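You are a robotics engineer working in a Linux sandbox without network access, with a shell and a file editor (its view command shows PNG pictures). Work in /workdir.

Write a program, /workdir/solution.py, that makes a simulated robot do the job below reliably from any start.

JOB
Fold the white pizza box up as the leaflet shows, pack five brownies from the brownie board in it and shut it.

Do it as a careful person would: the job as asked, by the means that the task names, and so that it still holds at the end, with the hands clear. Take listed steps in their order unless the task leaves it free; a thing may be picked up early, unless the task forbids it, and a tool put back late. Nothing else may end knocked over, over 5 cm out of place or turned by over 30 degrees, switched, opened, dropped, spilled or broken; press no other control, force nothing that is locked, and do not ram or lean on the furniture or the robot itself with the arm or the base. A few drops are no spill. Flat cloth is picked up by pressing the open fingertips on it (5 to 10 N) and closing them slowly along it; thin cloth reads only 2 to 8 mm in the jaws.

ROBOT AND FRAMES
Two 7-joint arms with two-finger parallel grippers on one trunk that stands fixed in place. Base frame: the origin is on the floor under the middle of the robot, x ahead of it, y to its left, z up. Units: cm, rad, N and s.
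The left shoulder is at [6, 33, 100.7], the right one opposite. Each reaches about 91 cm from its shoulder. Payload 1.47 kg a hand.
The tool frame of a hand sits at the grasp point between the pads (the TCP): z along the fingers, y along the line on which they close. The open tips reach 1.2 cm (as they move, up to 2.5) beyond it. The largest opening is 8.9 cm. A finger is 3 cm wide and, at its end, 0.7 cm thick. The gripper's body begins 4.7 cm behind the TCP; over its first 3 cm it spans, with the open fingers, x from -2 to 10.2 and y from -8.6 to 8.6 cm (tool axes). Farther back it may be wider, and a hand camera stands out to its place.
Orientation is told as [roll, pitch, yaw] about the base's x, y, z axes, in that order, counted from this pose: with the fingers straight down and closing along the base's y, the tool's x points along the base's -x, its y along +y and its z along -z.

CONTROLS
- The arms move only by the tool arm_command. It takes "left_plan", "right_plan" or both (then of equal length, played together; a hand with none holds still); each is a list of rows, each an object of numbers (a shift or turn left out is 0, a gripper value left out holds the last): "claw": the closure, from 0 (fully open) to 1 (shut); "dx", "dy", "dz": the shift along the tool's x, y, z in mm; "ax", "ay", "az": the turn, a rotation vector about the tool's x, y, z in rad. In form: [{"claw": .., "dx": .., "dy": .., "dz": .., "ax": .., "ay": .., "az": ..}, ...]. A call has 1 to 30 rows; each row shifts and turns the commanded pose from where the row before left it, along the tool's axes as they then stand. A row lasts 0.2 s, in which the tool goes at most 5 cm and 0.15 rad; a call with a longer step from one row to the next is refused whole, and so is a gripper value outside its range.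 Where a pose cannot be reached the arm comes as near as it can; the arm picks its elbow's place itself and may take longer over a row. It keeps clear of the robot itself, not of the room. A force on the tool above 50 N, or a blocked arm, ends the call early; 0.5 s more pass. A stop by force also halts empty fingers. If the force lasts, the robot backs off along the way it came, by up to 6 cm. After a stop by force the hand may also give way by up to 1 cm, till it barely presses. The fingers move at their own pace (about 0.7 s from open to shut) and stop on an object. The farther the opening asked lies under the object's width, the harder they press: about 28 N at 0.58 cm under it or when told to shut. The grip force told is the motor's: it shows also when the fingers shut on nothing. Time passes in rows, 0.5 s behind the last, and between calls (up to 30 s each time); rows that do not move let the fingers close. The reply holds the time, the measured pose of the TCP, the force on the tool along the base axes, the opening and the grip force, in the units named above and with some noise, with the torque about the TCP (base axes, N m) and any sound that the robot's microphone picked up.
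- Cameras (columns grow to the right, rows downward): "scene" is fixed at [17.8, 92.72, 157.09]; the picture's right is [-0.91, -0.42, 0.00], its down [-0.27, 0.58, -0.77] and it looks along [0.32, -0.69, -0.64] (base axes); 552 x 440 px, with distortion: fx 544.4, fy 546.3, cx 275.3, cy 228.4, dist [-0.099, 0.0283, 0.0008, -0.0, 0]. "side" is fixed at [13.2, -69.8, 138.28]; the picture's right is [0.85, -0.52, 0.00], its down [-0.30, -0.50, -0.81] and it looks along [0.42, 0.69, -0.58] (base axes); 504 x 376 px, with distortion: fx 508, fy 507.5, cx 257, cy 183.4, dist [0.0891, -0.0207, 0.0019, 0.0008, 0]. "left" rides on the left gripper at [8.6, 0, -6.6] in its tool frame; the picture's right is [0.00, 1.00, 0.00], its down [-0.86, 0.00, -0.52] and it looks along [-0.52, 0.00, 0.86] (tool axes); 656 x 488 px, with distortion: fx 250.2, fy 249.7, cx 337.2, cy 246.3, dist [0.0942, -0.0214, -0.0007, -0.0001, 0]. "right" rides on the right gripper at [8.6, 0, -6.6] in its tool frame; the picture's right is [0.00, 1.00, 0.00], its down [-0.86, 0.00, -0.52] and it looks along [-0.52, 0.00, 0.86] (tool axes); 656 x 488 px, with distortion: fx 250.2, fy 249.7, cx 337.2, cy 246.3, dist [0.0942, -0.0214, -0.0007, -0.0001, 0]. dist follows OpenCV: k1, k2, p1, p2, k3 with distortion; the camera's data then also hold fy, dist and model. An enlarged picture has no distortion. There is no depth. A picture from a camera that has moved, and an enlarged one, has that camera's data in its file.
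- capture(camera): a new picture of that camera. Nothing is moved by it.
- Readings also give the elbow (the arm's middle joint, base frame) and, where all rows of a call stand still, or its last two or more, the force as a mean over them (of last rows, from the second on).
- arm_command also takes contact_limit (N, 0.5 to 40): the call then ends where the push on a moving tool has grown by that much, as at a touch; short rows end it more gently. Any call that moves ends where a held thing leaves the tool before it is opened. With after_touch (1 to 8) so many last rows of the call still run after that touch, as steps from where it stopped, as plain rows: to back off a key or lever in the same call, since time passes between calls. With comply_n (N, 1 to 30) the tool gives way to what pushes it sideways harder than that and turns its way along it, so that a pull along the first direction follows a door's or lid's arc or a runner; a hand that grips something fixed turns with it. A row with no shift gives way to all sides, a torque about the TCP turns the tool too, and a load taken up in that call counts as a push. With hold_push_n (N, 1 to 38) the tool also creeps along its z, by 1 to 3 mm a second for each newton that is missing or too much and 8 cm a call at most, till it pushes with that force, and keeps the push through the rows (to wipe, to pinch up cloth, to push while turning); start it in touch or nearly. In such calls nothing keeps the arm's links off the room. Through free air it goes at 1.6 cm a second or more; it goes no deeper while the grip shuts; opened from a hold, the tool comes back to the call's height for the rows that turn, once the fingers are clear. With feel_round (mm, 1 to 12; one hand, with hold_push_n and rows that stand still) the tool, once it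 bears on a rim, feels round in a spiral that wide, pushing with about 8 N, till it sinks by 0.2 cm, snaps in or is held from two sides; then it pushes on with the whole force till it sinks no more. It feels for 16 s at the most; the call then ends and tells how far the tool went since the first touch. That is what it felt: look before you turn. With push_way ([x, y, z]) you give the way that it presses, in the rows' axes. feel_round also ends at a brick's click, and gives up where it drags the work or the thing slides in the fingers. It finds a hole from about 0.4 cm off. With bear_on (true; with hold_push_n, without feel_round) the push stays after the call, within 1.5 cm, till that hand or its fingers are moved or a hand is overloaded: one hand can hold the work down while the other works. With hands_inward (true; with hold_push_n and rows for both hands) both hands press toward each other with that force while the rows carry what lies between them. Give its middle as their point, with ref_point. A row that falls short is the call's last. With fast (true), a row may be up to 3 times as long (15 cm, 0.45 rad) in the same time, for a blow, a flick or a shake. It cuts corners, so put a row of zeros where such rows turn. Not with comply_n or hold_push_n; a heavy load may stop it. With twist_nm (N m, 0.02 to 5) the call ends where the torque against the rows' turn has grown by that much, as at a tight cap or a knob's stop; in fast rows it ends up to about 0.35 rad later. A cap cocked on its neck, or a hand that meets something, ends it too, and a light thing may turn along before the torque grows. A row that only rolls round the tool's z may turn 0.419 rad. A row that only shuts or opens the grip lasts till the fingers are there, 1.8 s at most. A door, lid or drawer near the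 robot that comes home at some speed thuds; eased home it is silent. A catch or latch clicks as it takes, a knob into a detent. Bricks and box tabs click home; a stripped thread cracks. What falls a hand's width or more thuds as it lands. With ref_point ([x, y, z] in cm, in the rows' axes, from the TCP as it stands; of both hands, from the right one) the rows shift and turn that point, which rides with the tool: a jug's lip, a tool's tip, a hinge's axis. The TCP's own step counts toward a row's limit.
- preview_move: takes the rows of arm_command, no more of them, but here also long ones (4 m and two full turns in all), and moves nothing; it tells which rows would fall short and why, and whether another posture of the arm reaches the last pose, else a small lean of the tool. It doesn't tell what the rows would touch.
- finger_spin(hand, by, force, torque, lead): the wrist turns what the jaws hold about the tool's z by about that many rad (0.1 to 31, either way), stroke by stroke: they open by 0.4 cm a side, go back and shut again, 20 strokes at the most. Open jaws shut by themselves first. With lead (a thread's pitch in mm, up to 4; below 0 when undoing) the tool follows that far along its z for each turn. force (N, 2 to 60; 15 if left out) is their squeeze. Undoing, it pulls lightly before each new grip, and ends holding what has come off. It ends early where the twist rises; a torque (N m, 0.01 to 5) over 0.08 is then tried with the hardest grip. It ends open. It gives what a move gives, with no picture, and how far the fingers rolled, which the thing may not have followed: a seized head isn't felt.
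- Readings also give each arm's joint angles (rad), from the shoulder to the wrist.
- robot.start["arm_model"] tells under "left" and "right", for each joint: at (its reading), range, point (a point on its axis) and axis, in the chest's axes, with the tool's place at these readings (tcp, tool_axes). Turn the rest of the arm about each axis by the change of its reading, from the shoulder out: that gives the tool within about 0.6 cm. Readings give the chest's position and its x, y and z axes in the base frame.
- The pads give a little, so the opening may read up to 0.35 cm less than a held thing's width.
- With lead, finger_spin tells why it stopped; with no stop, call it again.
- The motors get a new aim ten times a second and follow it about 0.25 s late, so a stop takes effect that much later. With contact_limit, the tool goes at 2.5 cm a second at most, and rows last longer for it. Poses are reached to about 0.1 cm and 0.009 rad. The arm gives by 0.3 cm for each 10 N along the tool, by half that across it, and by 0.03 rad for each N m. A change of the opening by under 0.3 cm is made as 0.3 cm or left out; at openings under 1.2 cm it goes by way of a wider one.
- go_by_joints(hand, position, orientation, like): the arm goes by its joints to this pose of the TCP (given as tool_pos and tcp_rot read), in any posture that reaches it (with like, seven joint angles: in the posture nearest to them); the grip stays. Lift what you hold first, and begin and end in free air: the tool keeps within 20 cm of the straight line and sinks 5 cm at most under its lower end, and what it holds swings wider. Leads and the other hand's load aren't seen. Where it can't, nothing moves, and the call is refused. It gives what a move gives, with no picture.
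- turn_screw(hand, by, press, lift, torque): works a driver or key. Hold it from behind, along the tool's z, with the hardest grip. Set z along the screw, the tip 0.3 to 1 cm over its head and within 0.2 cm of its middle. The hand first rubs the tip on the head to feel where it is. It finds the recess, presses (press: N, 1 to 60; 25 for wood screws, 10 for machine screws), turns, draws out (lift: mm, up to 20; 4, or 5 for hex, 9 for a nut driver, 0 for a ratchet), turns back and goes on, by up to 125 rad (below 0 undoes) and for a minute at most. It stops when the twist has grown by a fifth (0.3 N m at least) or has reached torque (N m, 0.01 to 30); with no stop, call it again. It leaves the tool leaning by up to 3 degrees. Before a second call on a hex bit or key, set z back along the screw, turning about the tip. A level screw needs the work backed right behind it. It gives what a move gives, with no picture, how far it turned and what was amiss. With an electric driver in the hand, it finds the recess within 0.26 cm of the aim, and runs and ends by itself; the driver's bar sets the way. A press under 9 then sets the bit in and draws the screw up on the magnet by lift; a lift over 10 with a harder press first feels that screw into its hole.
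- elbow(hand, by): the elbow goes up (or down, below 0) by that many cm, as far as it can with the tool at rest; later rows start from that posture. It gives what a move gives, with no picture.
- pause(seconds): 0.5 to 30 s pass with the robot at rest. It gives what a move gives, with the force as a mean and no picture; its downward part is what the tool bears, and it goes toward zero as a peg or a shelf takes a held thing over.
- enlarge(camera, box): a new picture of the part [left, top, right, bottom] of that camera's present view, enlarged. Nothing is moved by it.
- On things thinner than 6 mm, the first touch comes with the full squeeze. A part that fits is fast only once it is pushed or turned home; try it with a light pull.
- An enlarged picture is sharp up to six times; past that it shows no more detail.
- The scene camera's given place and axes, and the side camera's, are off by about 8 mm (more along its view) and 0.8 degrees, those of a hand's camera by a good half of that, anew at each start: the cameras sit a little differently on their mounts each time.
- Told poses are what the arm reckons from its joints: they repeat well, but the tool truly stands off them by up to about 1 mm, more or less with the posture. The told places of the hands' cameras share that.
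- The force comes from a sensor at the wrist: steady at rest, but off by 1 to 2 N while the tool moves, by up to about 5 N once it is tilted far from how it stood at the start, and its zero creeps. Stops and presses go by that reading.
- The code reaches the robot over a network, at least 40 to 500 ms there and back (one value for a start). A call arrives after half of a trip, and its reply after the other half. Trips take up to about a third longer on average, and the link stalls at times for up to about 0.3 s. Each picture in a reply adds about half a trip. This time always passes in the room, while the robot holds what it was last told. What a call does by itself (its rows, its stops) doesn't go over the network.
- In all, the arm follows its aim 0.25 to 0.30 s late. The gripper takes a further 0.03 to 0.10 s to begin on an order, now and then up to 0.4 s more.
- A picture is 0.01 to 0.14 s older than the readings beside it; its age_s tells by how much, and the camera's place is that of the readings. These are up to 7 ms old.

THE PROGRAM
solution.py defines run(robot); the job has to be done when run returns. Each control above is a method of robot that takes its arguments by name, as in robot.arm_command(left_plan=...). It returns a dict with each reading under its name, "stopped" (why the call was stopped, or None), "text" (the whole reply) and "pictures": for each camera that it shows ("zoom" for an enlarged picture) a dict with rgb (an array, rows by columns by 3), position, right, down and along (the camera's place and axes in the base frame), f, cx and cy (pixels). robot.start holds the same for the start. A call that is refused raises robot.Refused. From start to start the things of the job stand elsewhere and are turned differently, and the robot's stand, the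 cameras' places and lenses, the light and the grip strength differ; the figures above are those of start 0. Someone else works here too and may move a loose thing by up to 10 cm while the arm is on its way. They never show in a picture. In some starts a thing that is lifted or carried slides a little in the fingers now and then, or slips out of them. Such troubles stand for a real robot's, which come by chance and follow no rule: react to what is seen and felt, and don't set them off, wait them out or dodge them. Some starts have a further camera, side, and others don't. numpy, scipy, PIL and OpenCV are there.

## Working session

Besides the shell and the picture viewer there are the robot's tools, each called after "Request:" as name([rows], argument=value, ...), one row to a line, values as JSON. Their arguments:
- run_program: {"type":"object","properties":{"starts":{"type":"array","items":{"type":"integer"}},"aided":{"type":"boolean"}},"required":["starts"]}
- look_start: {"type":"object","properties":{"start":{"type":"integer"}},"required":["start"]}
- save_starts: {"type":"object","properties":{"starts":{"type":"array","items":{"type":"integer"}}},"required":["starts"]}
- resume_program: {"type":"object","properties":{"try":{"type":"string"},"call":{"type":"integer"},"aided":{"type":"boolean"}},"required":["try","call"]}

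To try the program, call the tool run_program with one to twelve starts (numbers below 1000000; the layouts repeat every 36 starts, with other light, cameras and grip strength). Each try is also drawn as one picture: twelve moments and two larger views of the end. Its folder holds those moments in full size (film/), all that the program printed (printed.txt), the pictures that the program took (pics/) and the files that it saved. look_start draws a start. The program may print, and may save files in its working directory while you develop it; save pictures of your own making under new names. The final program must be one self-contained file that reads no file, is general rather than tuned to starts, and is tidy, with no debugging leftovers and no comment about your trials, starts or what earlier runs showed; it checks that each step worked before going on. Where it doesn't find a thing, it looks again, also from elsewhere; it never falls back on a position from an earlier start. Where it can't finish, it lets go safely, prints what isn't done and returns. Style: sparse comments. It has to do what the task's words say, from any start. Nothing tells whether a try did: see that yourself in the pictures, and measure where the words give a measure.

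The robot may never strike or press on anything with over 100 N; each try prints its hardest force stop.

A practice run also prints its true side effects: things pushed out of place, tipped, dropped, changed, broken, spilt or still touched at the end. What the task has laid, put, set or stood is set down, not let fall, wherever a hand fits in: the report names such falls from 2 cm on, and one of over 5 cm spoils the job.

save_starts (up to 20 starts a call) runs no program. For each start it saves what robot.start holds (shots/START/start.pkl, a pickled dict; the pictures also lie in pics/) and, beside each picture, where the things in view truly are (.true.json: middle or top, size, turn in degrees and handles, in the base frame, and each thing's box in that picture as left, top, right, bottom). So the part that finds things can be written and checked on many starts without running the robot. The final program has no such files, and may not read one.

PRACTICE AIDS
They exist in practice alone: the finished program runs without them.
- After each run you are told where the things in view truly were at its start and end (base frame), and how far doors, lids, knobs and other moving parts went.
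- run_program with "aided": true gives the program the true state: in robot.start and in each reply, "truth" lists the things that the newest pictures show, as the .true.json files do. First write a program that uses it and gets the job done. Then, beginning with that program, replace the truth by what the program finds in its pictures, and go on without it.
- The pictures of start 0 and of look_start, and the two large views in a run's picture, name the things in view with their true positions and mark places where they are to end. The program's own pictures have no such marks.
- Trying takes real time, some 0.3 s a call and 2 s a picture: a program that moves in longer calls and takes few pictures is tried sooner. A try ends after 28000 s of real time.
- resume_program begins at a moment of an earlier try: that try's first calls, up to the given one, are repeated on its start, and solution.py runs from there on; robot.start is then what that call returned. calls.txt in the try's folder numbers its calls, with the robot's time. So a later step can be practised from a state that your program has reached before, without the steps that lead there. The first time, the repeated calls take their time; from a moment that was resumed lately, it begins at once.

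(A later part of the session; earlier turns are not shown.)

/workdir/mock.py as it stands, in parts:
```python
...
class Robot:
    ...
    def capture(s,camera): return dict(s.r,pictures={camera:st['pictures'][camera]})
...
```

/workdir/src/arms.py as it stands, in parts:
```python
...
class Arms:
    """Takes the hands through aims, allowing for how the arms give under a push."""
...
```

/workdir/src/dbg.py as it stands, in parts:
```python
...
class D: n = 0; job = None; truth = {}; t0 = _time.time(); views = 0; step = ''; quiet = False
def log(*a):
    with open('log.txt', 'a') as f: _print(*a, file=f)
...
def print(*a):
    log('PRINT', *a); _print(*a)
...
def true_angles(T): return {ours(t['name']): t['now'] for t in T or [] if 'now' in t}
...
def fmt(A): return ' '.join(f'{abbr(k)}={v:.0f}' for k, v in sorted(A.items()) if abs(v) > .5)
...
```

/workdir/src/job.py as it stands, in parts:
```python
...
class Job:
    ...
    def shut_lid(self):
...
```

```bash
cd /workdir; cat src/geo.py; cat src/eyes.py
```

```text
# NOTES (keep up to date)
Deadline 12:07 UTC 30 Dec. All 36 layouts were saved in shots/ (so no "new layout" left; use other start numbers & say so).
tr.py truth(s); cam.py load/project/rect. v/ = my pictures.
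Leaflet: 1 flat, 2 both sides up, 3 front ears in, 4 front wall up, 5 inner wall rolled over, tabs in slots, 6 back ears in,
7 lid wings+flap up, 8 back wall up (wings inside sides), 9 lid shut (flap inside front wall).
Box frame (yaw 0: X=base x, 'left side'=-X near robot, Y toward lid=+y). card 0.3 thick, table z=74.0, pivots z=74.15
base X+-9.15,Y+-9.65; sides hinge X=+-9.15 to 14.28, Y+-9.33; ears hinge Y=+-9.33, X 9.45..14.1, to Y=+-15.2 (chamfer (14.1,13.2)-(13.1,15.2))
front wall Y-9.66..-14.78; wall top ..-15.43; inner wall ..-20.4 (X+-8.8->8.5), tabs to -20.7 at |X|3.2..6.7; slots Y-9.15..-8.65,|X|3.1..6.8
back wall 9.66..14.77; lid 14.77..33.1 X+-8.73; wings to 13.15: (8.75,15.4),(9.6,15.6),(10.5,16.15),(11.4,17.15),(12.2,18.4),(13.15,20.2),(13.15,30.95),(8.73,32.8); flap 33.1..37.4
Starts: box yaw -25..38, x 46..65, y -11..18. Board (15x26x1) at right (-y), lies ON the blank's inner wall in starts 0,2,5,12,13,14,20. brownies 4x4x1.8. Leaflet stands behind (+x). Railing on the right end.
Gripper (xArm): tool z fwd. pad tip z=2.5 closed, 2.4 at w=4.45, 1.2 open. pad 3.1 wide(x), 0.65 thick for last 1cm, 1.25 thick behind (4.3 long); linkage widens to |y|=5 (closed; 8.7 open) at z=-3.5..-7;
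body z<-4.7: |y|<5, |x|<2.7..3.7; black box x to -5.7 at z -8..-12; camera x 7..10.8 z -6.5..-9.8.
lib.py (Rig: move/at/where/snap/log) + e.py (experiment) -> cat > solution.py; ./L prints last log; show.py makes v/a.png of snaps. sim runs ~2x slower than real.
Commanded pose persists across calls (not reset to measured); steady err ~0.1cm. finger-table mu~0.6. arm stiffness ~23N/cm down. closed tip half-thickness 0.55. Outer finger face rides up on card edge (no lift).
Joint 7 limit: yaw (rz(yaw)@R0) must be in ~[30,330] right, ~[-40,300] left (unwrapped, positive!); yaw180: camera to +x; yaw 90: camera to -y; yaw 270: camera to +y.
"""Fold the pizza box, pack five brownies in it and shut it."""
import re
from typing import NamedTuple

import cv2
import numpy as np
from scipy import ndimage
from scipy.optimize import least_squares
from scipy.spatial.transform import Rotation

HANDS = ('left', 'right')
EX, EY, UP = np.eye(3)
FINGERS_DOWN = np.diag([-1.0, 1.0, -1.0])
FULL_OPEN = 8.9
TIP = np.array([0, 0, 2.5])
PAD = 1.45
CARD = 0.3
BROWNIE = np.array([4.0, 4.0, 1.8])
BOARD = 1.0
SLOTS = ((5, 3.8), (5, -3), (0, 0.4), (-5, 3.8), (-5, -3))
FRONT_GRIP = np.array([1.2, -9.34, 2.5])
USUAL_TABLE = 74.0


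class Trouble(Exception):
    """A step went wrong and may be tried again."""


class GiveUp(Exception):
    """The job can't be finished."""


def vec(*values):
    return np.array(values, float)


def sin(degrees):
    return np.sin(np.radians(degrees))


def cos(degrees):
    return np.cos(np.radians(degrees))


def unit(v):
    return v / np.linalg.norm(v, axis=-1, keepdims=True)


def spin(rotation_vector):
    return Rotation.from_rotvec(rotation_vector).as_matrix()


def turn(axis, degrees):
    return spin(unit(axis) * np.radians(degrees))


def tool(yaw, toward=EY, lean=0.0):
    """Tool axes: fingers down, turned by yaw, the wrist then leant over toward a side."""
    return turn(np.cross(UP, toward), lean) @ turn(UP, yaw) @ FINGERS_DOWN


def tip_reach(width):
    return TIP[2] + 1.13 * (np.sqrt(30.25 - (width / 2 - 1) ** 2) - 5.41)


def narrow_side(axes, way, width=0.0):
    """The point on the narrow side of the fingertips that faces a way."""
    return vec(PAD * np.sign(axes[:, 0] @ way), 0, tip_reach(width))


class Aim(NamedTuple):
    """Where a point of the tool is to be, and with what force it is to push there."""
    place: np.ndarray
    axes: np.ndarray
    width: float
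    push: np.ndarray
    point: np.ndarray


class Frame:
    """A level frame on the table."""

    def __init__(self, origin, yaw=0.0):
        self.origin, self.yaw, self.axes = np.array(origin, float), yaw, turn(UP, yaw)

    def world(self, points):
        return self.origin + np.asarray(points, float) @ self.axes.T

    def local(self, points):
        return (np.asarray(points, float) - self.origin) @ self.axes

    def aim(self, place, axes, width=None, push=(0, 0, 0), point=TIP):
        return Aim(self.world(place), self.axes @ axes, width, self.axes @ push, np.asarray(point, float))


def apart(frame, other):
    return np.linalg.norm((frame.origin - other.origin)[:2])


# The blank, from the middle of its base: X across it, Y toward the lid.
SIDE_X, WALL_Y, EAR_Y, WALL_HIGH = 9.15, 9.66, 9.33, 5.12
LID_X, LID_Y, FLAP_Y, FRONT_END = 8.73, 14.77, 33.1, -20.4
FLAP_HIGH = 4.3


def blank_panels():
    """name: (parent, point on the crease, way out from the crease, outline)"""
    def both(half):
        return half + [(-x, y) for x, y in half[::-1]]

    panels = {
        'base': (None, None, None, both([(SIDE_X, -WALL_Y), (SIDE_X, WALL_Y)])),
        'front wall': ('base', (0, -WALL_Y), -EY, both([(9.25, -14.78), (9.25, -WALL_Y)])),
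        'wall top': ('front wall', (0, -14.78), -EY, both([(8.9, -15.43), (8.9, -14.78)])),
        'inner wall': ('wall top', (0, -15.43), -EY, both([(8.6, FRONT_END), (8.9, -15.43)])),
        'back wall': ('base', (0, WALL_Y), EY, both([(9.25, WALL_Y), (9.25, LID_Y)])),
        'lid': ('back wall', (0, LID_Y), EY, both([(8.8, LID_Y), (8.8, FLAP_Y)])),
        'flap': ('lid', (0, FLAP_Y), EY, both([(8.3, FLAP_Y), (7.1, FLAP_Y + FLAP_HIGH)])),
    }
    ear = [(9.45, EAR_Y), (14.1, EAR_Y), (14.1, 13.25), (13.1, 15.27), (9.45, 15.27)]
    side = [(SIDE_X, -EAR_Y), (14.28, -EAR_Y), (14.28, EAR_Y), (SIDE_X, EAR_Y)]
    wing = [(LID_X, 15.4), (9.6, 15.6), (10.5, 16.15), (11.4, 17.15), (12.15, 18.4), (13.05, 20.1),
            (13.05, 30.8), (LID_X, 32.47)]
    tab = [(3.2, -20.7), (6.7, -20.7), (6.7, FRONT_END), (3.2, FRONT_END)]
    for s, word in ((-1, 'near'), (1, 'far')):
        panels[f'{word} side'] = ('base', (s * SIDE_X, 0), s * EX, np.multiply(side, (s, 1)))
        panels[f'{word} front ear'] = (f'{word} side', (0, -EAR_Y), -EY, np.multiply(ear, (s, -1)))
        panels[f'{word} back ear'] = (f'{word} side', (0, EAR_Y), EY, np.multiply(ear, (s, 1)))
        panels[f'{word} wing'] = ('lid', (s * LID_X, 0), s * EX, np.multiply(wing, (s, 1)))
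        panels[f'{word} tab'] = ('inner wall', None, None, np.multiply(tab, (s, 1)))
    return panels


class Panel:
    def __init__(self, parent, crease, out, outline):
        self.parent, self.out = parent, out
        self.crease = None if crease is None else vec(*crease, CARD / 2)
        self.corners = np.array([(x, y, CARD / 2) for x, y in outline])
        ends = np.roll(self.corners, -1, 0)
        normals = np.cross(unit(ends - self.corners), UP)
        normals *= np.sign(((self.corners - self.corners.mean(0)) * normals).sum(1))[:, None]
        self.normals, self.bounds = normals, (normals * self.corners).sum(1)
        rim = [(a + (b - a) * (k + 0.5) / n, normal)
               for a, b, normal in zip(self.corners, ends, normals)
               for n in [int(np.linalg.norm(b - a) / 0.9)] for k in range(n)]
        self.rim, self.rim_out = map(np.array, zip(*rim))

    def covers(self, points):
        return (points @ self.normals.T <= self.bounds + 1e-6).all(-1)


PANELS = {name: Panel(*spec) for name, spec in blank_panels().items()}
CREASES = [name for name, panel in PANELS.items() if panel.crease is not None]
SIDE_NAME = {-1: 'near', 1: 'far'}


def lineage(name):
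    return [] if name is None else [name] + lineage(PANELS[name].parent)


def folded(frame, angles):
    """Rotation and shift that take each panel from the flat blank into the base frame."""
    placed = {None: (frame.axes, frame.origin)}
    for name, panel in PANELS.items():
        axes, shift = placed[panel.parent]
        if panel.crease is not None:
            fold = turn(np.cross(panel.out, UP), angles[name])
            axes, shift = axes @ fold, shift + axes @ (panel.crease - fold @ panel.crease)
        placed[name] = axes, shift
    del placed[None]
    return placed


def block(xs, ys, zs):
    return np.array([(x, y, z) for x in xs for y in ys for z in zs], float)


def hand_parts(width):
    """Convex pieces of a gripper, in its tool frame."""
    h, tip = width / 2, tip_reach(width)
    parts = [block((-3.9, 3.9), (-5.6, 5.6), (-4.6, -18)), block((-6, 6), (-6, 6), (-8, -32))]
    for s in (-1, 1):
        root = block((-1.9, 1.9), (s * (h - 0.2), s * (h + 2.0)), [tip - 4.3])
        parts.append(np.vstack([root, block((-1.8, 1.8), (s * (h - 0.2), s * (h + 1.0)), [tip + 0.2])]))
        parts.append(np.vstack([root, block((-2.3, 2.3), (s * h * 0.6, s * (h + 5.0)), (tip - 6, -7))]))
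    return parts


class View:
    """A picture with its camera; mount is the correction (shift, turn) in the camera's own axes."""

    def __init__(self, picture, name, hands, mount):
        self.name, self.mount = name, mount
        self.told_place = np.array(picture['position'], float)
        self.told_axes = np.column_stack([picture[k] for k in ('right', 'down', 'along')])
        self.focal = vec(picture['f'], picture.get('fy', picture['f']))
        self.centre = vec(picture['cx'], picture['cy'])
        self.lens = picture.get('dist', np.zeros(5))
        self.rgb = np.asarray(picture['rgb'], np.float32)
        self.balance(np.ones(3))
        self.hidden = self.mask(hands)

    @property
    def place(self):
        return self.told_place + self.told_axes @ self.mount[:3]

    @property
    def axes(self):
        return self.told_axes @ spin(self.mount[3:])

    def balance(self, white):
        self.colour = cv2.GaussianBlur(self.rgb, (0, 0), 0.6) * np.float32(np.mean(white) / white)
        r, g, b = cv2.split(self.colour)
        self.pale = b - 0.55 * np.maximum(r, g)
        self.light = np.percentile(self.colour.max(2)[::4, ::4], 90)
        self.card = (self.pale > 0.17 * r + 4) & (r > 0.3 * self.light)

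    def project(self, points):
        local = (points - self.place) @ self.axes
        x, y = np.moveaxis(local[..., :2] / np.maximum(local[..., 2:], 0.2), -1, 0)
        k1, k2, p1, p2, k3 = self.lens
        r2 = np.minimum(x * x + y * y, 3.5)
        gain = 1 + r2 * (k1 + r2 * (k2 + r2 * k3))
        bent = [x * gain + 2 * p1 * x * y + p2 * (r2 + 2 * x * x), y * gain + p1 * (r2 + 2 * y * y) + 2 * p2 * x * y]
        edge = (np.abs(x) > 2) | (np.abs(y) > 2)
        return self.centre + self.focal * np.where(edge[..., None], np.stack([x, y], -1), np.stack(bent, -1))

    def mask(self, hands):
        hidden = np.zeros(self.rgb.shape[:2], np.uint8)
        for name, (place, axes, width) in hands.items():
            parts = hand_parts(width)
            if name == self.name:
                del parts[1]
            else:
                parts.append(block((0, 11.3), (-2.5, 2.5), (-5.5, -13)))
            for part in parts:
                corners = place + part @ axes.T
                t = np.linspace(0, 1, 7)[:, None, None, None]
                points = (corners[:, None] * t + corners[None] * (1 - t)).reshape(-1, 3)
                points = points[(points - self.place) @ self.axes[:, 2] > 1.5]
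                if len(points) > 2:
                    cv2.fillConvexPoly(hidden, cv2.convexHull(self.project(points).astype(np.int32)), 1)
        hidden[[0, -1]] = hidden[:, [0, -1]] = 1
        return ndimage.binary_dilation(hidden, iterations=3)

    def at(self, image, pixels):
        cols, rows = np.moveaxis(np.rint(pixels).astype(int), -1, 0)
        return image[np.clip(rows, 0, image.shape[0] - 1), np.clip(cols, 0, image.shape[1] - 1)]

    def steps(self, pixels, normals, reach):
        """How sharply white card ends along each normal, at half-pixel offsets up to reach."""
        offsets = np.arange(-reach - 1, reach + 1.1, 0.5)
        beside = normals[:, ::-1] * (1, -1)
        spots = (pixels[:, None, None] + offsets[:, None, None] * normals[:, None, None]
                 + vec(-2, -1, 0, 1, 2)[:, None] * beside[:, None, None])
        profile = ndimage.map_coordinates(self.pale, [spots[..., 1], spots[..., 0]], order=1, mode='nearest').mean(2)
        inside = np.maximum(profile[:, :-4], 0.12 * self.light)
        return offsets[2:-2], (profile[:, :-4] - profile[:, 4:]), inside


def first_hit(placed, eye, targets):
    """Index of the white face that each ray meets first; -1 for none and for cut edges."""
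    nearest, face = np.full(len(targets), np.inf), np.full(len(targets), -1)
    for index, (name, (axes, shift)) in enumerate(placed.items()):
        start, ways = (eye - shift) @ axes, (targets - eye) @ axes
        facing = np.sign(start[2] - CARD / 2)
        for depth, label in ((1, index), (0, -1), (-1, -1)):
            t = (CARD / 2 * (1 + depth * facing) - start[2]) / (ways[:, 2] + 1e-12)
            hit = (t > 0) & (t < nearest - 1e-6) & PANELS[name].covers(start + t[:, None] * ways)
            nearest[hit], face[hit] = t[hit], label
    return face


class Outline:
    """The points at which a view should show the box's white faces end."""

    def __init__(self, view, placed):
        eye, parts = view.place, []
        for index, (name, (axes, shift)) in enumerate(placed.items()):
            panel, normal = PANELS[name], axes[:, 2]
            points = panel.rim @ axes.T + shift
            points += normal * CARD / 2 * np.sign((eye - points[0]) @ normal)
            out = panel.rim_out @ axes.T
            across = unit(np.cross(np.cross(out, normal), points - eye))
            across *= np.sign((across * out).sum(1))[:, None]
            parts.append((points, across, np.full(len(points), index)))
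        points, across, owner = map(np.concatenate, zip(*parts))
        pixel = across * np.linalg.norm(points - eye, axis=1)[:, None] / view.focal[0]
        probes = np.concatenate([points + k * pixel for k in (-2.0, 1.2, 3.5)])
        inner, close, beyond = first_hit(placed, eye, probes).reshape(3, -1)
        pixels = view.project(points)
        keep = (inner == owner) & (close < 0) & ~view.at(view.hidden, pixels)
        self.points, self.across, self.owner, self.pixels = points[keep], across[keep], owner[keep], pixels[keep]
        self.free = beyond[keep] < 0
        self.normals = unit(view.project(self.points + 0.05 * self.across) - self.pixels)

    def slope(self, view, motion):
        """Pixels along the normals for each unit of a motion of the points."""
        return ((view.project(self.points + 1e-3 * motion) - self.pixels) * self.normals).sum(1) / 1e-3

    def measure(self, view, reach):
        """Offset to the edge seen near each point, and how clear that edge is (0 to 1)."""
        offsets, steps, inside = view.steps(self.pixels, self.normals, reach)
        clear = np.clip(steps / inside / np.where(self.free, 0.45, 0.22)[:, None], 0, 1)
        best = np.argmax(steps * np.exp(-0.5 * (offsets / (reach + 1.0)) ** 2), 1)
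        rows, best = np.arange(len(best)), np.clip(best, 1, len(offsets) - 2)
        a, b, c = (steps[rows, best + k] for k in (-1, 0, 1))
        fine = np.clip((c - a) / np.maximum(2 * (2 * b - a - c), 1e-6), -1, 1)
        return offsets[best] + 0.5 * fine, clear[rows, best]


class Box:
    """What is known of the box: where its base lies and how far each crease is folded."""

    def __init__(self, frame):
        self.frame, self.angles = frame, dict.fromkeys(CREASES, 0.0)

    def agreement(self, views, angles=None, panel='base'):
        """Numbers of outline points of a panel and what hangs on it that are seen, and looked for."""
        placed = folded(self.frame, angles or self.angles)
        wanted = [k for k, name in enumerate(PANELS) if panel in lineage(name)]
        seen = total = 0
        for view in views:
            outline = Outline(view, placed)
            offset, clear = outline.measure(view, 2)
            mine = np.isin(outline.owner, wanted)
            seen += (clear * np.exp(-0.5 * (offset / 1.6) ** 2))[mine].sum()
            total += mine.sum()
        return seen, total

    def scan(self, views, name, low, high, step=3):
        def score(angle):
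            seen, total = self.agreement(views, {**self.angles, name: angle})
            return seen - 0.3 * total

        self.angles[name] = float(max(np.arange(low, high + 1, step), key=score))

    def search(self, views, span, swing):
        """Coarse search for the place, within span (cm) and swing (degrees) of the present one."""
        shifts = np.arange(-span, span + 0.1, 1.25)
        shifts = block(shifts, shifts, [0])
        placed, probes = folded(self.frame, self.angles), []
        for view in views:
            blind, view.hidden = view.hidden, np.zeros_like(view.hidden)
            outline = Outline(view, placed)
            view.hidden = blind
            points, across = (a[outline.free][::2] for a in (outline.points, outline.across))
            inner = points - 1.2 * across
            outer = points + 1.2 * across
            sign = np.where(view.hidden, 0, np.where(view.card, 1, -1))
            for spots, weight, on_box in ((inner, 1.0, True), (outer, -0.7, False)):
                spots = spots[(first_hit(placed, view.place, spots) >= 0) == on_box]
                probes.append((view, weight * sign, self.frame.local(spots)))
        best = -np.inf
        origin, yaw = self.frame.origin, self.frame.yaw
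        for angle in np.arange(-swing, swing + 0.1, 4):
            frame = Frame(origin, yaw + angle)
            score = sum(view.at(sign, view.project(frame.world(spots) + shifts[:, None])).sum(1)
                        for view, sign, spots in probes)
            if score.max() > best:
                best, self.frame = score.max(), Frame(origin + shifts[score.argmax()], frame.yaw)

    def fit(self, views, reaches=(10, 7, 5, 3, 2, 2), height=False, mounts=()):
        """Fit place, yaw and creases to the edges seen; if asked, the table's height and camera mounts too."""
        loose = [name for name in CREASES if self.angles[name]]
        first = 4 + len(loose)
        spread = np.r_[3, 3, 3 if height else 1e-4, 0.2, [0.08] * len(loose),
                       np.tile([0.4] * 3 + [0.008] * 3, len(mounts))]
        moved = np.r_[np.zeros(first), np.ravel(mounts)]
        for reach in reaches:
            placed = folded(self.frame, self.angles)
            normal, target = np.diag(spread ** -2.0), -moved / spread ** 2
            for view in views:
                outline = Outline(view, placed)
                points = outline.points
                slopes = np.zeros((len(points), len(spread)))
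                for k, motion in enumerate((EX, EY, UP, np.cross(UP, points - self.frame.origin))):
                    slopes[:, k] = outline.slope(view, motion)
                for k, name in enumerate(loose, 4):
                    (axes, shift), panel = placed[name], PANELS[name]
                    hung = np.array([name in lineage(other) for other in PANELS])[outline.owner]
                    motion = np.cross(axes @ np.cross(panel.out, UP), points - shift - axes @ panel.crease)
                    slopes[:, k] = outline.slope(view, motion) * hung
                for m, mount in enumerate(mounts):
                    if mount is view.mount:
                        for k, axis in enumerate(view.axes.T, first + 6 * m):
                            slopes[:, k] = outline.slope(view, -axis)
                            slopes[:, k + 3] = outline.slope(view, -np.cross(axis, points - view.place))
                offset, clear = outline.measure(view, reach)
                weight = clear ** 2 * np.where(outline.free, 1, 0.4) / (1 + (offset / (0.5 * reach)) ** 2) ** 2
                normal += (slopes.T * weight) @ slopes
                target += slopes.T @ (weight * offset)
            step = np.linalg.solve(normal, target)
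            moved += step
            self.frame = Frame(self.frame.origin + step[:3], self.frame.yaw + np.degrees(step[3]))
            for k, name in enumerate(loose, 4):
                self.angles[name] += np.degrees(step[k])
            for m, mount in enumerate(mounts):
                mount += step[first + 6 * m:][:6]

    def follow(self, views, creases=()):
        """Update from new views; False if they don't show the box. creases: (name, lowest, highest) to be sought."""
        frame, angles, fits = self.frame, self.angles, []
        for shift in (0 * EX, EX, -EX, EY, -EY, None):
            self.frame, self.angles = frame, dict(angles)
            if shift is None:
                self.search(views, 12, 32)
            else:
                self.frame = Frame(frame.origin + shift, frame.yaw)
            self.fit(views)
            for name, low, high in creases:
                self.scan(views, name, low, high)
            self.fit(views, (4, 3, 2, 2))
            seen, total = self.agreement(views)
            fits.append((seen / max(total, 40), self.frame, self.angles))
            if fits[-1][0] > 0.78:
                break
        part, *best = max(fits, key=lambda fit: fit[0])
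        self.frame, self.angles = best if part > 0.5 else (frame, angles)
        return part > 0.5

    def white(self, view):
        """The card's colour in a view, or None if too little of it shows."""
        outline = Outline(view, folded(self.frame, self.angles))
        pixels = view.project(outline.points - 0.7 * outline.across)
        colours = view.at(view.rgb, pixels)[view.at(view.card, pixels)]
        return np.median(colours, 0) if len(colours) > 30 else None
```

```bash
cd /workdir && ./M from=081_start108:15; sed -n '356,375p' runs/081_start108/calls.txt | cut -c1-220
```

```text
resume 081_start108 call 358
Tue Dec 29 11:21:12 2026
356 615.8 s arm_command
357 617.3 s arm_command
358 617.3 s capture
359 623.2 s arm_command
360 626.0 s arm_command
361 627.9 s arm_command
362 630.3 s arm_command
363 633.1 s arm_command
364 634.6 s arm_command
365 637.6 s arm_command
366 638.8 s arm_command
367 640.7 s arm_command
368 641.5 s arm_command
369 642.3 s arm_command
370 643.1 s arm_command
371 644.0 s arm_command
372 645.1 s arm_command
373 647.1 s arm_command
374 648.4 s arm_command
375 651.4 s arm_command
```

```bash
cd /workdir && cat > src/patch.py <<'E'

_mv = Arms.move
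def mv(s, *a, **k):
    out = _mv(s, *a, **k)
    if D.step == 'shut the lid':
        for cam in ('right', 'side', 'scene'):
            try: r = s.robot.capture(camera=cam)
            except Exception: continue
            cv2.imwrite(f'x_{D.n:03d}{cam}.png', np.ascontiguousarray(np.asarray(r['pictures'][cam]['rgb'])[:, :, ::-1]))
            b = [t for t in r.get('truth') or [] if t['name'] == 'white pizza box']
            log('      ', cam, D.n, b and (b[0]['centre'], b[0]['yaw']), fmt(true_angles(r.get('truth'))))
    return out
Arms.move = mv
_sh = Job.shut
def sh(s):
    try: s.shut_lid()
    except Trouble as t: log('PRINT', t)
Job.shut = sh
E
./M from=081_start108:15
```

```text
resume 081_start108 call 358
Tue Dec 29 11:21:25 2026
```

Request:
resume_program(try="081_start108", call=358, aided=true)

```text
start 108: the program ran to its end; ended at 660 s after 65 calls; force stops 0; side effects: none; picture: runs/082_start108/film.png
truly, at the start (base frame, cm): white pizza box middle [52.9, -4.7, 74.2], turned -4.0 degrees; brownie middle [63.2, -29.9, 76.1], turned 69.0 degrees; white pizza box inside top [53.0, -4.6, 74.3], turned -4.0 degrees; brownie middle [52.3, -32.7, 76.1], turned 60.0 degrees; brownie middle [46.3, -25.8, 76.2], turned 64.0 degrees; brownie middle [59.9, -36.5, 76.0], turned 62.0 degrees; brownie middle [55.5, -26.2, 76.2], turned 67.0 degrees; brownie board middle [53.9, -29.4, 74.7], turned 64.0 degrees; white pizza box left side middle [41.3, -3.9, 74.2], turned to -0.0 degrees (shut 90.0, open 0.0); white pizza box left back ear middle [42.2, 8.2, 74.1], turned to 0.0 degrees (shut 90.0, open 0.0); white pizza box back wall middle [53.8, 7.4, 74.1], turned to 0.0 degrees (shut 90.0, open 0.0); white pizza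 box inner wall middle [51.6, -22.7, 74.1], turned to -0.0 degrees (shut 90.0, open 0.0); white pizza box left front ear middle [40.4, -16.1, 74.2], turned to -0.0 degrees (shut 90.0, open 0.0); white pizza box front wall middle [52.0, -16.9, 74.2], turned to 0.0 degrees (shut 90.0, open 0.0); white pizza box right side middle [64.6, -5.6, 74.2], turned to 0.0 degrees (shut 90.0, open 0.0); white pizza box wall top middle [51.8, -19.8, 74.2], turned to -0.0 degrees (shut 90.0, open 0.0)
truly, at the end (base frame, cm): white pizza box middle [44.3, 0.6, 74.1], turned 0.0 degrees; brownie middle [49.1, 4.5, 75.2], turned 90.0 degrees; white pizza box inside top [44.3, 0.8, 74.3], turned 0.0 degrees; brownie middle [49.1, -2.3, 75.2], turned 90.0 degrees; brownie middle [44.2, 1.1, 75.2], turned 89.0 degrees; brownie middle [39.1, 4.6, 75.2], turned 90.0 degrees; brownie middle [39.1, -2.3, 75.2], turned 89.0 degrees; white pizza box lid middle [44.3, 1.3, 78.9], turned to 93.7 degrees (shut 90.0, open 0.0); white pizza box wall top middle [44.2, -8.7, 79.3], turned to 82.5 degrees (shut 90.0, open 0.0); white pizza box front wall middle [44.2, -9.0, 76.7], turned to 89.5 degrees (shut 90.0, open 0.0); white pizza box right lid wing middle [52.8, 1.0, 76.9], turned to 93.7 degrees (shut 90.0, open 0.0); white pizza box inner wall middle [44.2, -8.3, 76.8], turned to 96.7 degrees (shut 90.0, open 0.0); white pizza box left lid wing middle [35.7, 1.1, 76.9], turned to 93.3 degrees (shut 90.0, open 0.0); white pizza box lid flap middle [44.2, -7.9, 76.5], turned to 86.2 degrees (shut 90.0, open 0.0); white pizza box right side middle [53.4, 0.6, 76.7], turned to 89.5 degrees (shut 90.0, open 0.0); white pizza box left side middle [35.1, 0.7, 76.7], turned to 89.5 degrees (shut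 90.0, open 0.0)
truly, parts that move: white pizza box left side turns from 90 (shut) to 0 (open) degrees: -0 at the start, -0 to 141.7 on the way, 89.5 at the end; white pizza box left back ear turns from 90 (shut) to 0 (open) degrees: 0 at the start, -14.8 to 157.4 on the way, 89.3 at the end; white pizza box back wall turns from 90 (shut) to 0 (open) degrees: 0 at the start, -0.7 to 88.2 on the way, 88.2 at the end; white pizza box inner wall turns from 90 (shut) to 0 (open) degrees: -0 at the start, -0.3 to 107.9 on the way, 96.7 at the end; white pizza box left front ear turns from 90 (shut) to 0 (open) degrees: -0 at the start, -14.8 to 147.3 on the way, 89.6 at the end; white pizza box front wall turns from 90 (shut) to 0 (open) degrees: 0 at the start, -0.1 to 90.6 on the way, 89.5 at the end; white pizza box right side turns from 90 (shut) to 0 (open) degrees: 0 at the start, 0 to 139.1 on the way, 89.5 at the end; white pizza box wall top turns from 90 (shut) to 0 (open) degrees: -0 at the start, -0 to 97 on the way, 82.5 at the end
The box is folded, holds five brownies and is shut.
```

```bash
cd /workdir && cut -c1-200 runs/082_start108/log.txt; ls runs/082_start108 | head -80
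```

```text
== 15 shut the lid call 358 robot 617s real 882s
[359] 622 l(0.03 33.74 2.78) F(-1 0 0) w0.00 r(0.05 -10.92 2.00) F(0 -1 -0) w5.98 ffe=90 fW=94 flap=48 fw=90 iw=97 nfe=90 nW=94 wt=82  El[17,38,128,-0.4,0.2,0.1] Er[17,-30,128,0.2,0.2,0.2]
       right 360 ([44.2, 0.8, 74.1], 0.0) ffe=90 fW=94 flap=48 fw=90 iw=97 lid=-1 nfe=90 nW=94 wt=82
       side 361 ([44.2, 0.8, 74.1], 0.0) ffe=90 fW=94 flap=48 fw=90 iw=97 lid=-1 nfe=90 nW=94 wt=82
       scene 362 ([44.2, 0.8, 74.1], 0.0) ffe=90 fW=94 flap=48 fw=90 iw=97 lid=-1 nfe=90 nW=94 wt=82
[363] 626 l(0.12 18.26 18.73) F(-1 1 -0) w0.00 lid=10  El[4,31,130,-0.2,-0.2,0.3]
       right 364 ([44.3, 0.8, 74.2], 0.0) ffe=90 fW=94 flap=48 fw=90 iw=97 lid=10 nfe=90 nW=94 wt=82
       side 365 ([44.3, 0.8, 74.2], 0.0) ffe=90 fW=94 flap=48 fw=90 iw=97 lid=10 nfe=90 nW=94 wt=82
       scene 366 ([44.3, 0.8, 74.1], 0.0) ffe=90 fW=94 flap=48 fw=90 iw=97 lid=10 nfe=90 nW=94 wt=82
[367] 628 l(0.05 5.31 17.46) F(-0 1 0) w0.00 lid=24 
       right 368 ([44.3, 0.8, 74.2], 0.0) ffe=90 fW=94 flap=48 fw=90 iw=97 lid=24 nfe=90 nW=94 wt=82
       side 369 ([44.3, 0.8, 74.2], 0.0) ffe=90 fW=94 flap=48 fw=90 iw=97 lid=24 nfe=90 nW=94 wt=82
       scene 370 ([44.3, 0.8, 74.2], 0.0) ffe=90 fW=94 flap=48 fw=90 iw=97 lid=24 nfe=90 nW=94 wt=82
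[371] 631 l(0.10 -2.16 9.39) F(-1 1 1) w0.00 lid=71  El[16,29,129,0.1,0.2,0.6]
       right 372 ([44.3, 0.8, 74.1], 0.0) ffe=90 fW=94 flap=48 fw=90 iw=97 lid=71 nfe=90 nW=94 wt=82
       side 373 ([44.3, 0.8, 74.1], 0.0) ffe=90 fW=94 flap=48 fw=90 iw=97 lid=71 nfe=90 nW=94 wt=82
       scene 374 ([44.3, 0.8, 74.1], 0.0) ffe=90 fW=94 flap=48 fw=90 iw=97 lid=71 nfe=90 nW=94 wt=82
[375] 635 l(0.20 9.08 5.71) F(-0 -4 23) w0.00 bw=86 fbe=89 nbe=89 
       right 376 ([44.3, 0.8, 74.2], 0.0) bw=86 fbe=89 ffe=90 flap=47 fw=90 iw=97 nbe=89 nfe=90 wt=82
       side 377 ([44.3, 0.8, 74.2], 0.0) bw=86 fbe=89 ffe=90 flap=47 fw=90 iw=97 nbe=89 nfe=90 wt=82
       scene 378 ([44.3, 0.8, 74.2], 0.0) bw=86 fbe=89 ffe=90 flap=47 fw=90 iw=97 nbe=89 nfe=90 wt=82
[379] 636 r(0.02 -13.99 6.90) F(0 0 -0) w5.98 |l F(-0 -4 22) lid=76 
       right 380 ([44.3, 0.9, 74.2], 0.0) bw=86 fbe=89 flap=47 fw=90 iw=97 lid=76 nbe=89 nfe=90 wt=82
       side 381 ([44.3, 0.9, 74.2], 0.0) bw=86 fbe=89 flap=47 fw=90 iw=97 lid=76 nbe=89 nfe=90 wt=82
       scene 382 ([44.3, 0.9, 74.2], 0.0) bw=86 fbe=89 flap=47 fw=90 iw=97 lid=76 nbe=89 nfe=90 wt=82
[383] 640 r(-0.07 -9.87 5.27) F(0 -3 -2) w5.98 |l F(-1 -1 24) flap=87 
       right 384 ([44.3, 0.9, 74.3], 0.0) bw=86 fbe=89 ffe=90 flap=87 fw=90 iw=97 nbe=89 nfe=90 wt=82
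       side 385 ([44.3, 0.9, 74.3], 0.0) bw=86 fbe=89 ffe=90 flap=87 fw=90 iw=97 nbe=89 nfe=90 wt=82
       scene 386 ([44.3, 0.9, 74.3], 0.0) bw=86 fbe=89 ffe=90 flap=87 fw=90 iw=97 nbe=89 nfe=90 wt=82
[387] 642 r(-0.13 -9.85 4.95) F(1 -4 5) w6.05 g0.8 |l F(-1 -2 23)  
       right 388 ([44.3, 0.9, 74.1], 0.0) bw=86 fbe=89 ffe=90 flap=89 fw=90 iw=97 nbe=89 nfe=90 wt=82
       side 389 ([44.3, 0.9, 74.1], 0.0) bw=86 fbe=89 ffe=90 flap=89 fw=90 iw=97 nbe=89 nfe=90 wt=82
       scene 390 ([44.3, 0.9, 74.1], 0.0) bw=86 fbe=89 ffe=90 flap=89 fw=90 iw=97 nbe=89 nfe=90 wt=82
[391] 644 l(0.12 -0.20 8.76) F(-0 2 2) w0.00 |r F(-0 -2 6) flap=99 lid=71 
       right 392 ([44.2, 0.7, 74.1], 0.0) ffe=90 fW=94 flap=99 fw=90 iw=97 lid=71 nfe=90 nW=93 wt=82
       side 393 ([44.2, 0.7, 74.1], 0.0) ffe=90 fW=94 flap=99 fw=90 iw=97 lid=72 nfe=90 nW=93 wt=82
       scene 394 ([44.2, 0.7, 74.1], 0.0) ffe=90 fW=94 flap=98 fw=90 iw=97 lid=72 nfe=90 nW=93 wt=82
[395] 645 l(0.09 -0.40 8.48) F(-2 3 6) w0.00 |r F(0 -2 6) lid=74 
       right 396 ([44.2, 0.7, 74.1], 0.0) ffe=90 fW=94 flap=101 fw=90 iw=97 lid=74 nfe=90 nW=93 wt=82
       side 397 ([44.2, 0.7, 74.1], 0.0) ffe=90 fW=94 flap=101 fw=90 iw=97 lid=74 nfe=90 nW=93 wt=82
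       scene 398 ([44.2, 0.7, 74.1], 0.0) ffe=90 fW=94 flap=101 fw=90 iw=97 lid=74 nfe=90 nW=93 wt=82
[399] 646 l(0.11 -0.58 7.71) F(-1 2 4) w0.00 |r F(1 -2 6) flap=104 lid=79 
       right 400 ([44.2, 0.7, 74.1], 0.0) ffe=90 fW=94 flap=104 fw=90 iw=97 lid=79 nfe=90 nW=93 wt=82
       side 401 ([44.2, 0.7, 74.1], 0.0) ffe=90 fW=94 flap=103 fw=90 iw=97 lid=79 nfe=90 nW=93 wt=82
       scene 402 ([44.2, 0.7, 74.1], 0.0) ffe=90 fW=94 flap=103 fw=90 iw=97 lid=79 nfe=90 nW=93 wt=82
[403] 648 l(0.11 -0.77 7.23) F(-2 3 6) w0.00 |r F(1 -2 5) flap=107 
       right 404 ([44.2, 0.7, 74.1], 0.0) ffe=90 fW=94 flap=107 fw=90 iw=97 lid=81 nfe=90 nW=93 wt=82
       side 405 ([44.2, 0.7, 74.1], 0.0) ffe=90 fW=94 flap=107 fw=90 iw=97 lid=81 nfe=90 nW=93 wt=82
       scene 406 ([44.2, 0.7, 74.1], 0.0) ffe=90 fW=94 flap=107 fw=90 iw=97 lid=81 nfe=90 nW=93 wt=82
[407] 649 l(0.14 -0.72 6.98) F(-5 7 15) w0.00 |r F(1 -2 6) lid=84 
       right 408 ([44.2, 0.7, 74.1], 0.0) ffe=90 fW=94 flap=107 fw=89 iw=97 lid=84 nfe=90 nW=93 wt=82
       side 409 ([44.2, 0.7, 74.1], 0.0) ffe=90 fW=94 flap=107 fw=89 iw=97 lid=84 nfe=90 nW=93 wt=82
       scene 410 ([44.2, 0.7, 74.1], 0.0) ffe=90 fW=94 flap=107 fw=89 iw=97 lid=84 nfe=90 nW=93 wt=82
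[411] 651 r(-0.12 -16.36 12.45) F(0 0 -1) w5.98 bw=88 fs=89 flap=90 lid=89 ns=89  Er[8,-32,130,0.2,-0.1,0.1]
       right 412 ([44.2, 0.6, 74.1], 0.0) bw=88 fs=89 fW=94 flap=90 iw=97 lid=89 ns=89 nW=93 wt=82
       side 413 ([44.2, 0.6, 74.1], 0.0) bw=88 fs=89 fW=94 flap=90 iw=97 lid=89 ns=89 nW=93 wt=82
       scene 414 ([44.2, 0.6, 74.1], 0.0) bw=88 fs=89 fW=94 flap=90 iw=97 lid=89 ns=89 nW=93 wt=82
[415] 653 l(0.14 -1.07 5.51) F(-5 3 23) w0.00 flap=88 lid=92 
       right 416 ([44.2, 0.6, 74.1], 0.0) fs=90 fW=94 flap=88 fw=90 iw=97 lid=92 ns=90 nW=93 wt=82
       side 417 ([44.2, 0.6, 74.1], 0.0) fs=90 fW=94 flap=88 fw=90 iw=97 lid=92 ns=90 nW=93 wt=82
       scene 418 ([44.2, 0.6, 74.1], 0.0) fs=90 fW=94 flap=88 fw=90 iw=97 lid=92 ns=90 nW=93 wt=82
[420] 659 l(0.26 -1.10 11.90) F(-0 0 0) w0.00 flap=86 
       right 421 ([44.3, 0.6, 74.1], 0.0) fs=90 fW=94 flap=86 fw=90 iw=97 lid=94 ns=90 nW=93 wt=82
       side 422 ([44.3, 0.6, 74.1], 0.0) fs=90 fW=94 flap=86 fw=90 iw=97 lid=94 ns=90 nW=93 wt=82
       scene 423 ([44.3, 0.6, 74.1], 0.0) fs=90 fW=94 flap=86 fw=90 iw=97 lid=94 ns=90 nW=93 wt=82
PRINT The box is folded, holds five brownies and is shut.
== end call 423 robot 659s real 997s
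calls.txt
film
film.png
log.txt
pics
printed.txt
solution.py
state.pkl
x_360right.png
x_361side.png
x_362scene.png
x_364right.png
x_365side.png
x_366scene.png
x_368right.png
x_369side.png
x_370scene.png
x_372right.png
x_373side.png
x_374scene.png
x_376right.png
x_377side.png
x_378scene.png
x_380right.png
x_381side.png
x_382scene.png
x_384right.png
x_385side.png
x_386scene.png
x_388right.png
x_389side.png
x_390scene.png
x_392right.png
x_393side.png
x_394scene.png
x_396right.png
x_397side.png
x_398scene.png
x_400right.png
x_401side.png
x_402scene.png
x_404right.png
x_405side.png
x_406scene.png
x_408right.png
x_409side.png
x_410scene.png
x_412right.png
x_413side.png
x_414scene.png
x_416right.png
x_417side.png
x_418scene.png
x_421right.png
x_422side.png
x_423scene.png
```

```bash
cd /workdir && rm src/patch.py && cat > solution.py <<'E'
import cv2, numpy as np
def run(robot):
    print({k: robot.start[k] for k in ('left_tool_pos','right_tool_pos','left_force','right_force')})
    for cam in ('right','side','scene','left'):
        try: r = robot.capture(camera=cam)
        except Exception: continue
        cv2.imwrite(f'x_{cam}.png', np.ascontiguousarray(np.asarray(r['pictures'][cam]['rgb'])[:, :, ::-1]))
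        with open('log.txt','a') as f:
            for t in r['truth']:
                if 'pizza' in t['name']: print(cam, t['name'][16:], t.get('centre'), t.get('now'), t.get('tilt'), file=f)
E
```

```text
(no output)
```

Request:
resume_program(try="081_start108", call=365, aided=true)

```text
start 108: the program ran to its end; ended at 638 s after 4 calls; force stops 0; side effects: sale box front is still touched; sale box roll is still touched; sale box lid is still touched; sale box flap is still touched; picture: runs/083_start108/film.png
truly, at the start (base frame, cm): white pizza box middle [52.9, -4.7, 74.2], turned -4.0 degrees; brownie middle [63.2, -29.9, 76.1], turned 69.0 degrees; white pizza box inside top [53.0, -4.6, 74.3], turned -4.0 degrees; brownie middle [52.3, -32.7, 76.1], turned 60.0 degrees; brownie middle [46.3, -25.8, 76.2], turned 64.0 degrees; brownie middle [59.9, -36.5, 76.0], turned 62.0 degrees; brownie middle [55.5, -26.2, 76.2], turned 67.0 degrees; brownie board middle [53.9, -29.4, 74.7], turned 64.0 degrees; white pizza box left side middle [41.3, -3.9, 74.2], turned to -0.0 degrees (shut 90.0, open 0.0); white pizza box left back ear middle [42.2, 8.2, 74.1], turned to 0.0 degrees (shut 90.0, open 0.0); white pizza box back wall middle [53.8, 7.4, 74.1], turned to 0.0 degrees (shut 90.0, open 0.0); white pizza box inner wall middle [51.6, -22.7, 74.1], turned to -0.0 degrees (shut 90.0, open 0.0); white pizza box left front ear middle [40.4, -16.1, 74.2], turned to -0.0 degrees (shut 90.0, open 0.0); white pizza box front wall middle [52.0, -16.9, 74.2], turned to 0.0 degrees (shut 90.0, open 0.0); white pizza box right side middle [64.6, -5.6, 74.2], turned to 0.0 degrees (shut 90.0, open 0.0); white pizza box wall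 top middle [51.8, -19.8, 74.2], turned to -0.0 degrees (shut 90.0, open 0.0)
truly, at the end (base frame, cm): white pizza box middle [44.3, 1.2, 74.5], turned 0.0 degrees; brownie middle [49.1, 5.0, 75.4], turned 90.0 degrees; brownie middle [49.1, -1.7, 75.6], turned 90.0 degrees; brownie middle [44.2, 1.7, 75.5], turned 90.0 degrees; brownie middle [39.1, 5.1, 75.4], turned 90.0 degrees; brownie middle [39.1, -1.7, 75.6], turned 90.0 degrees; white pizza box wall top middle [44.2, -7.9, 79.9], turned to 82.2 degrees (shut 90.0, open 0.0); white pizza box lid flap middle [44.2, -7.2, 83.3], turned to 74.8 degrees (shut 90.0, open 0.0); white pizza box front wall middle [44.2, -8.4, 77.3], turned to 90.5 degrees (shut 90.0, open 0.0); white pizza box inner wall middle [44.2, -7.7, 77.4], turned to 97.0 degrees (shut 90.0, open 0.0); white pizza box back wall middle [44.4, 11.1, 76.7], turned to 86.0 degrees (shut 90.0, open 0.0); white pizza box right back ear middle [50.7, 10.5, 76.7], turned to 89.3 degrees (shut 90.0, open 0.0); white pizza box lid middle [44.3, 2.7, 82.1], turned to 77.4 degrees (shut 90.0, open 0.0); white pizza box right lid wing middle [52.9, 1.6, 80.3], turned to 93.5 degrees (shut 90.0, open 0.0); white pizza box left lid wing middle [35.7, 1.8, 80.3], turned to 93.2 degrees (shut 90.0, open 0.0); white pizza box right side middle [53.5, 1.2, 77.0], turned to 89.2 degrees (shut 90.0, open 0.0)
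truly, parts that move: white pizza box left side turns from 90 (shut) to 0 (open) degrees: -0 at the start, -0 to -0 on the way, -0 at the end; white pizza box left back ear turns from 90 (shut) to 0 (open) degrees: 0 at the start, 0 to 90.9 on the way, 89.3 at the end; white pizza box back wall turns from 90 (shut) to 0 (open) degrees: 0 at the start, 0 to 86 on the way, 86 at the end; white pizza box inner wall turns from 90 (shut) to 0 (open) degrees: -0 at the start, -0 to 97 on the way, 97 at the end; white pizza box left front ear turns from 90 (shut) to 0 (open) degrees: -0 at the start, -0 to 90.3 on the way, 90.3 at the end; white pizza box front wall turns from 90 (shut) to 0 (open) degrees: 0 at the start, 0 to 90.5 on the way, 90.5 at the end; white pizza box right side turns from 90 (shut) to 0 (open) degrees: 0 at the start, 0 to 89.2 on the way, 89.2 at the end; white pizza box wall top turns from 90 (shut) to 0 (open) degrees: -0 at the start, -0 to 82.2 on the way, 82.2 at the end
{'left_tool_pos': [44.44, 11.15, 81.99], 'right_tool_pos': [44.08, -10.06, 81.72], 'left_force': [-1.0, 3.6, 24.5], 'right_force': [-1.5, -14.1, 1.1]}
```

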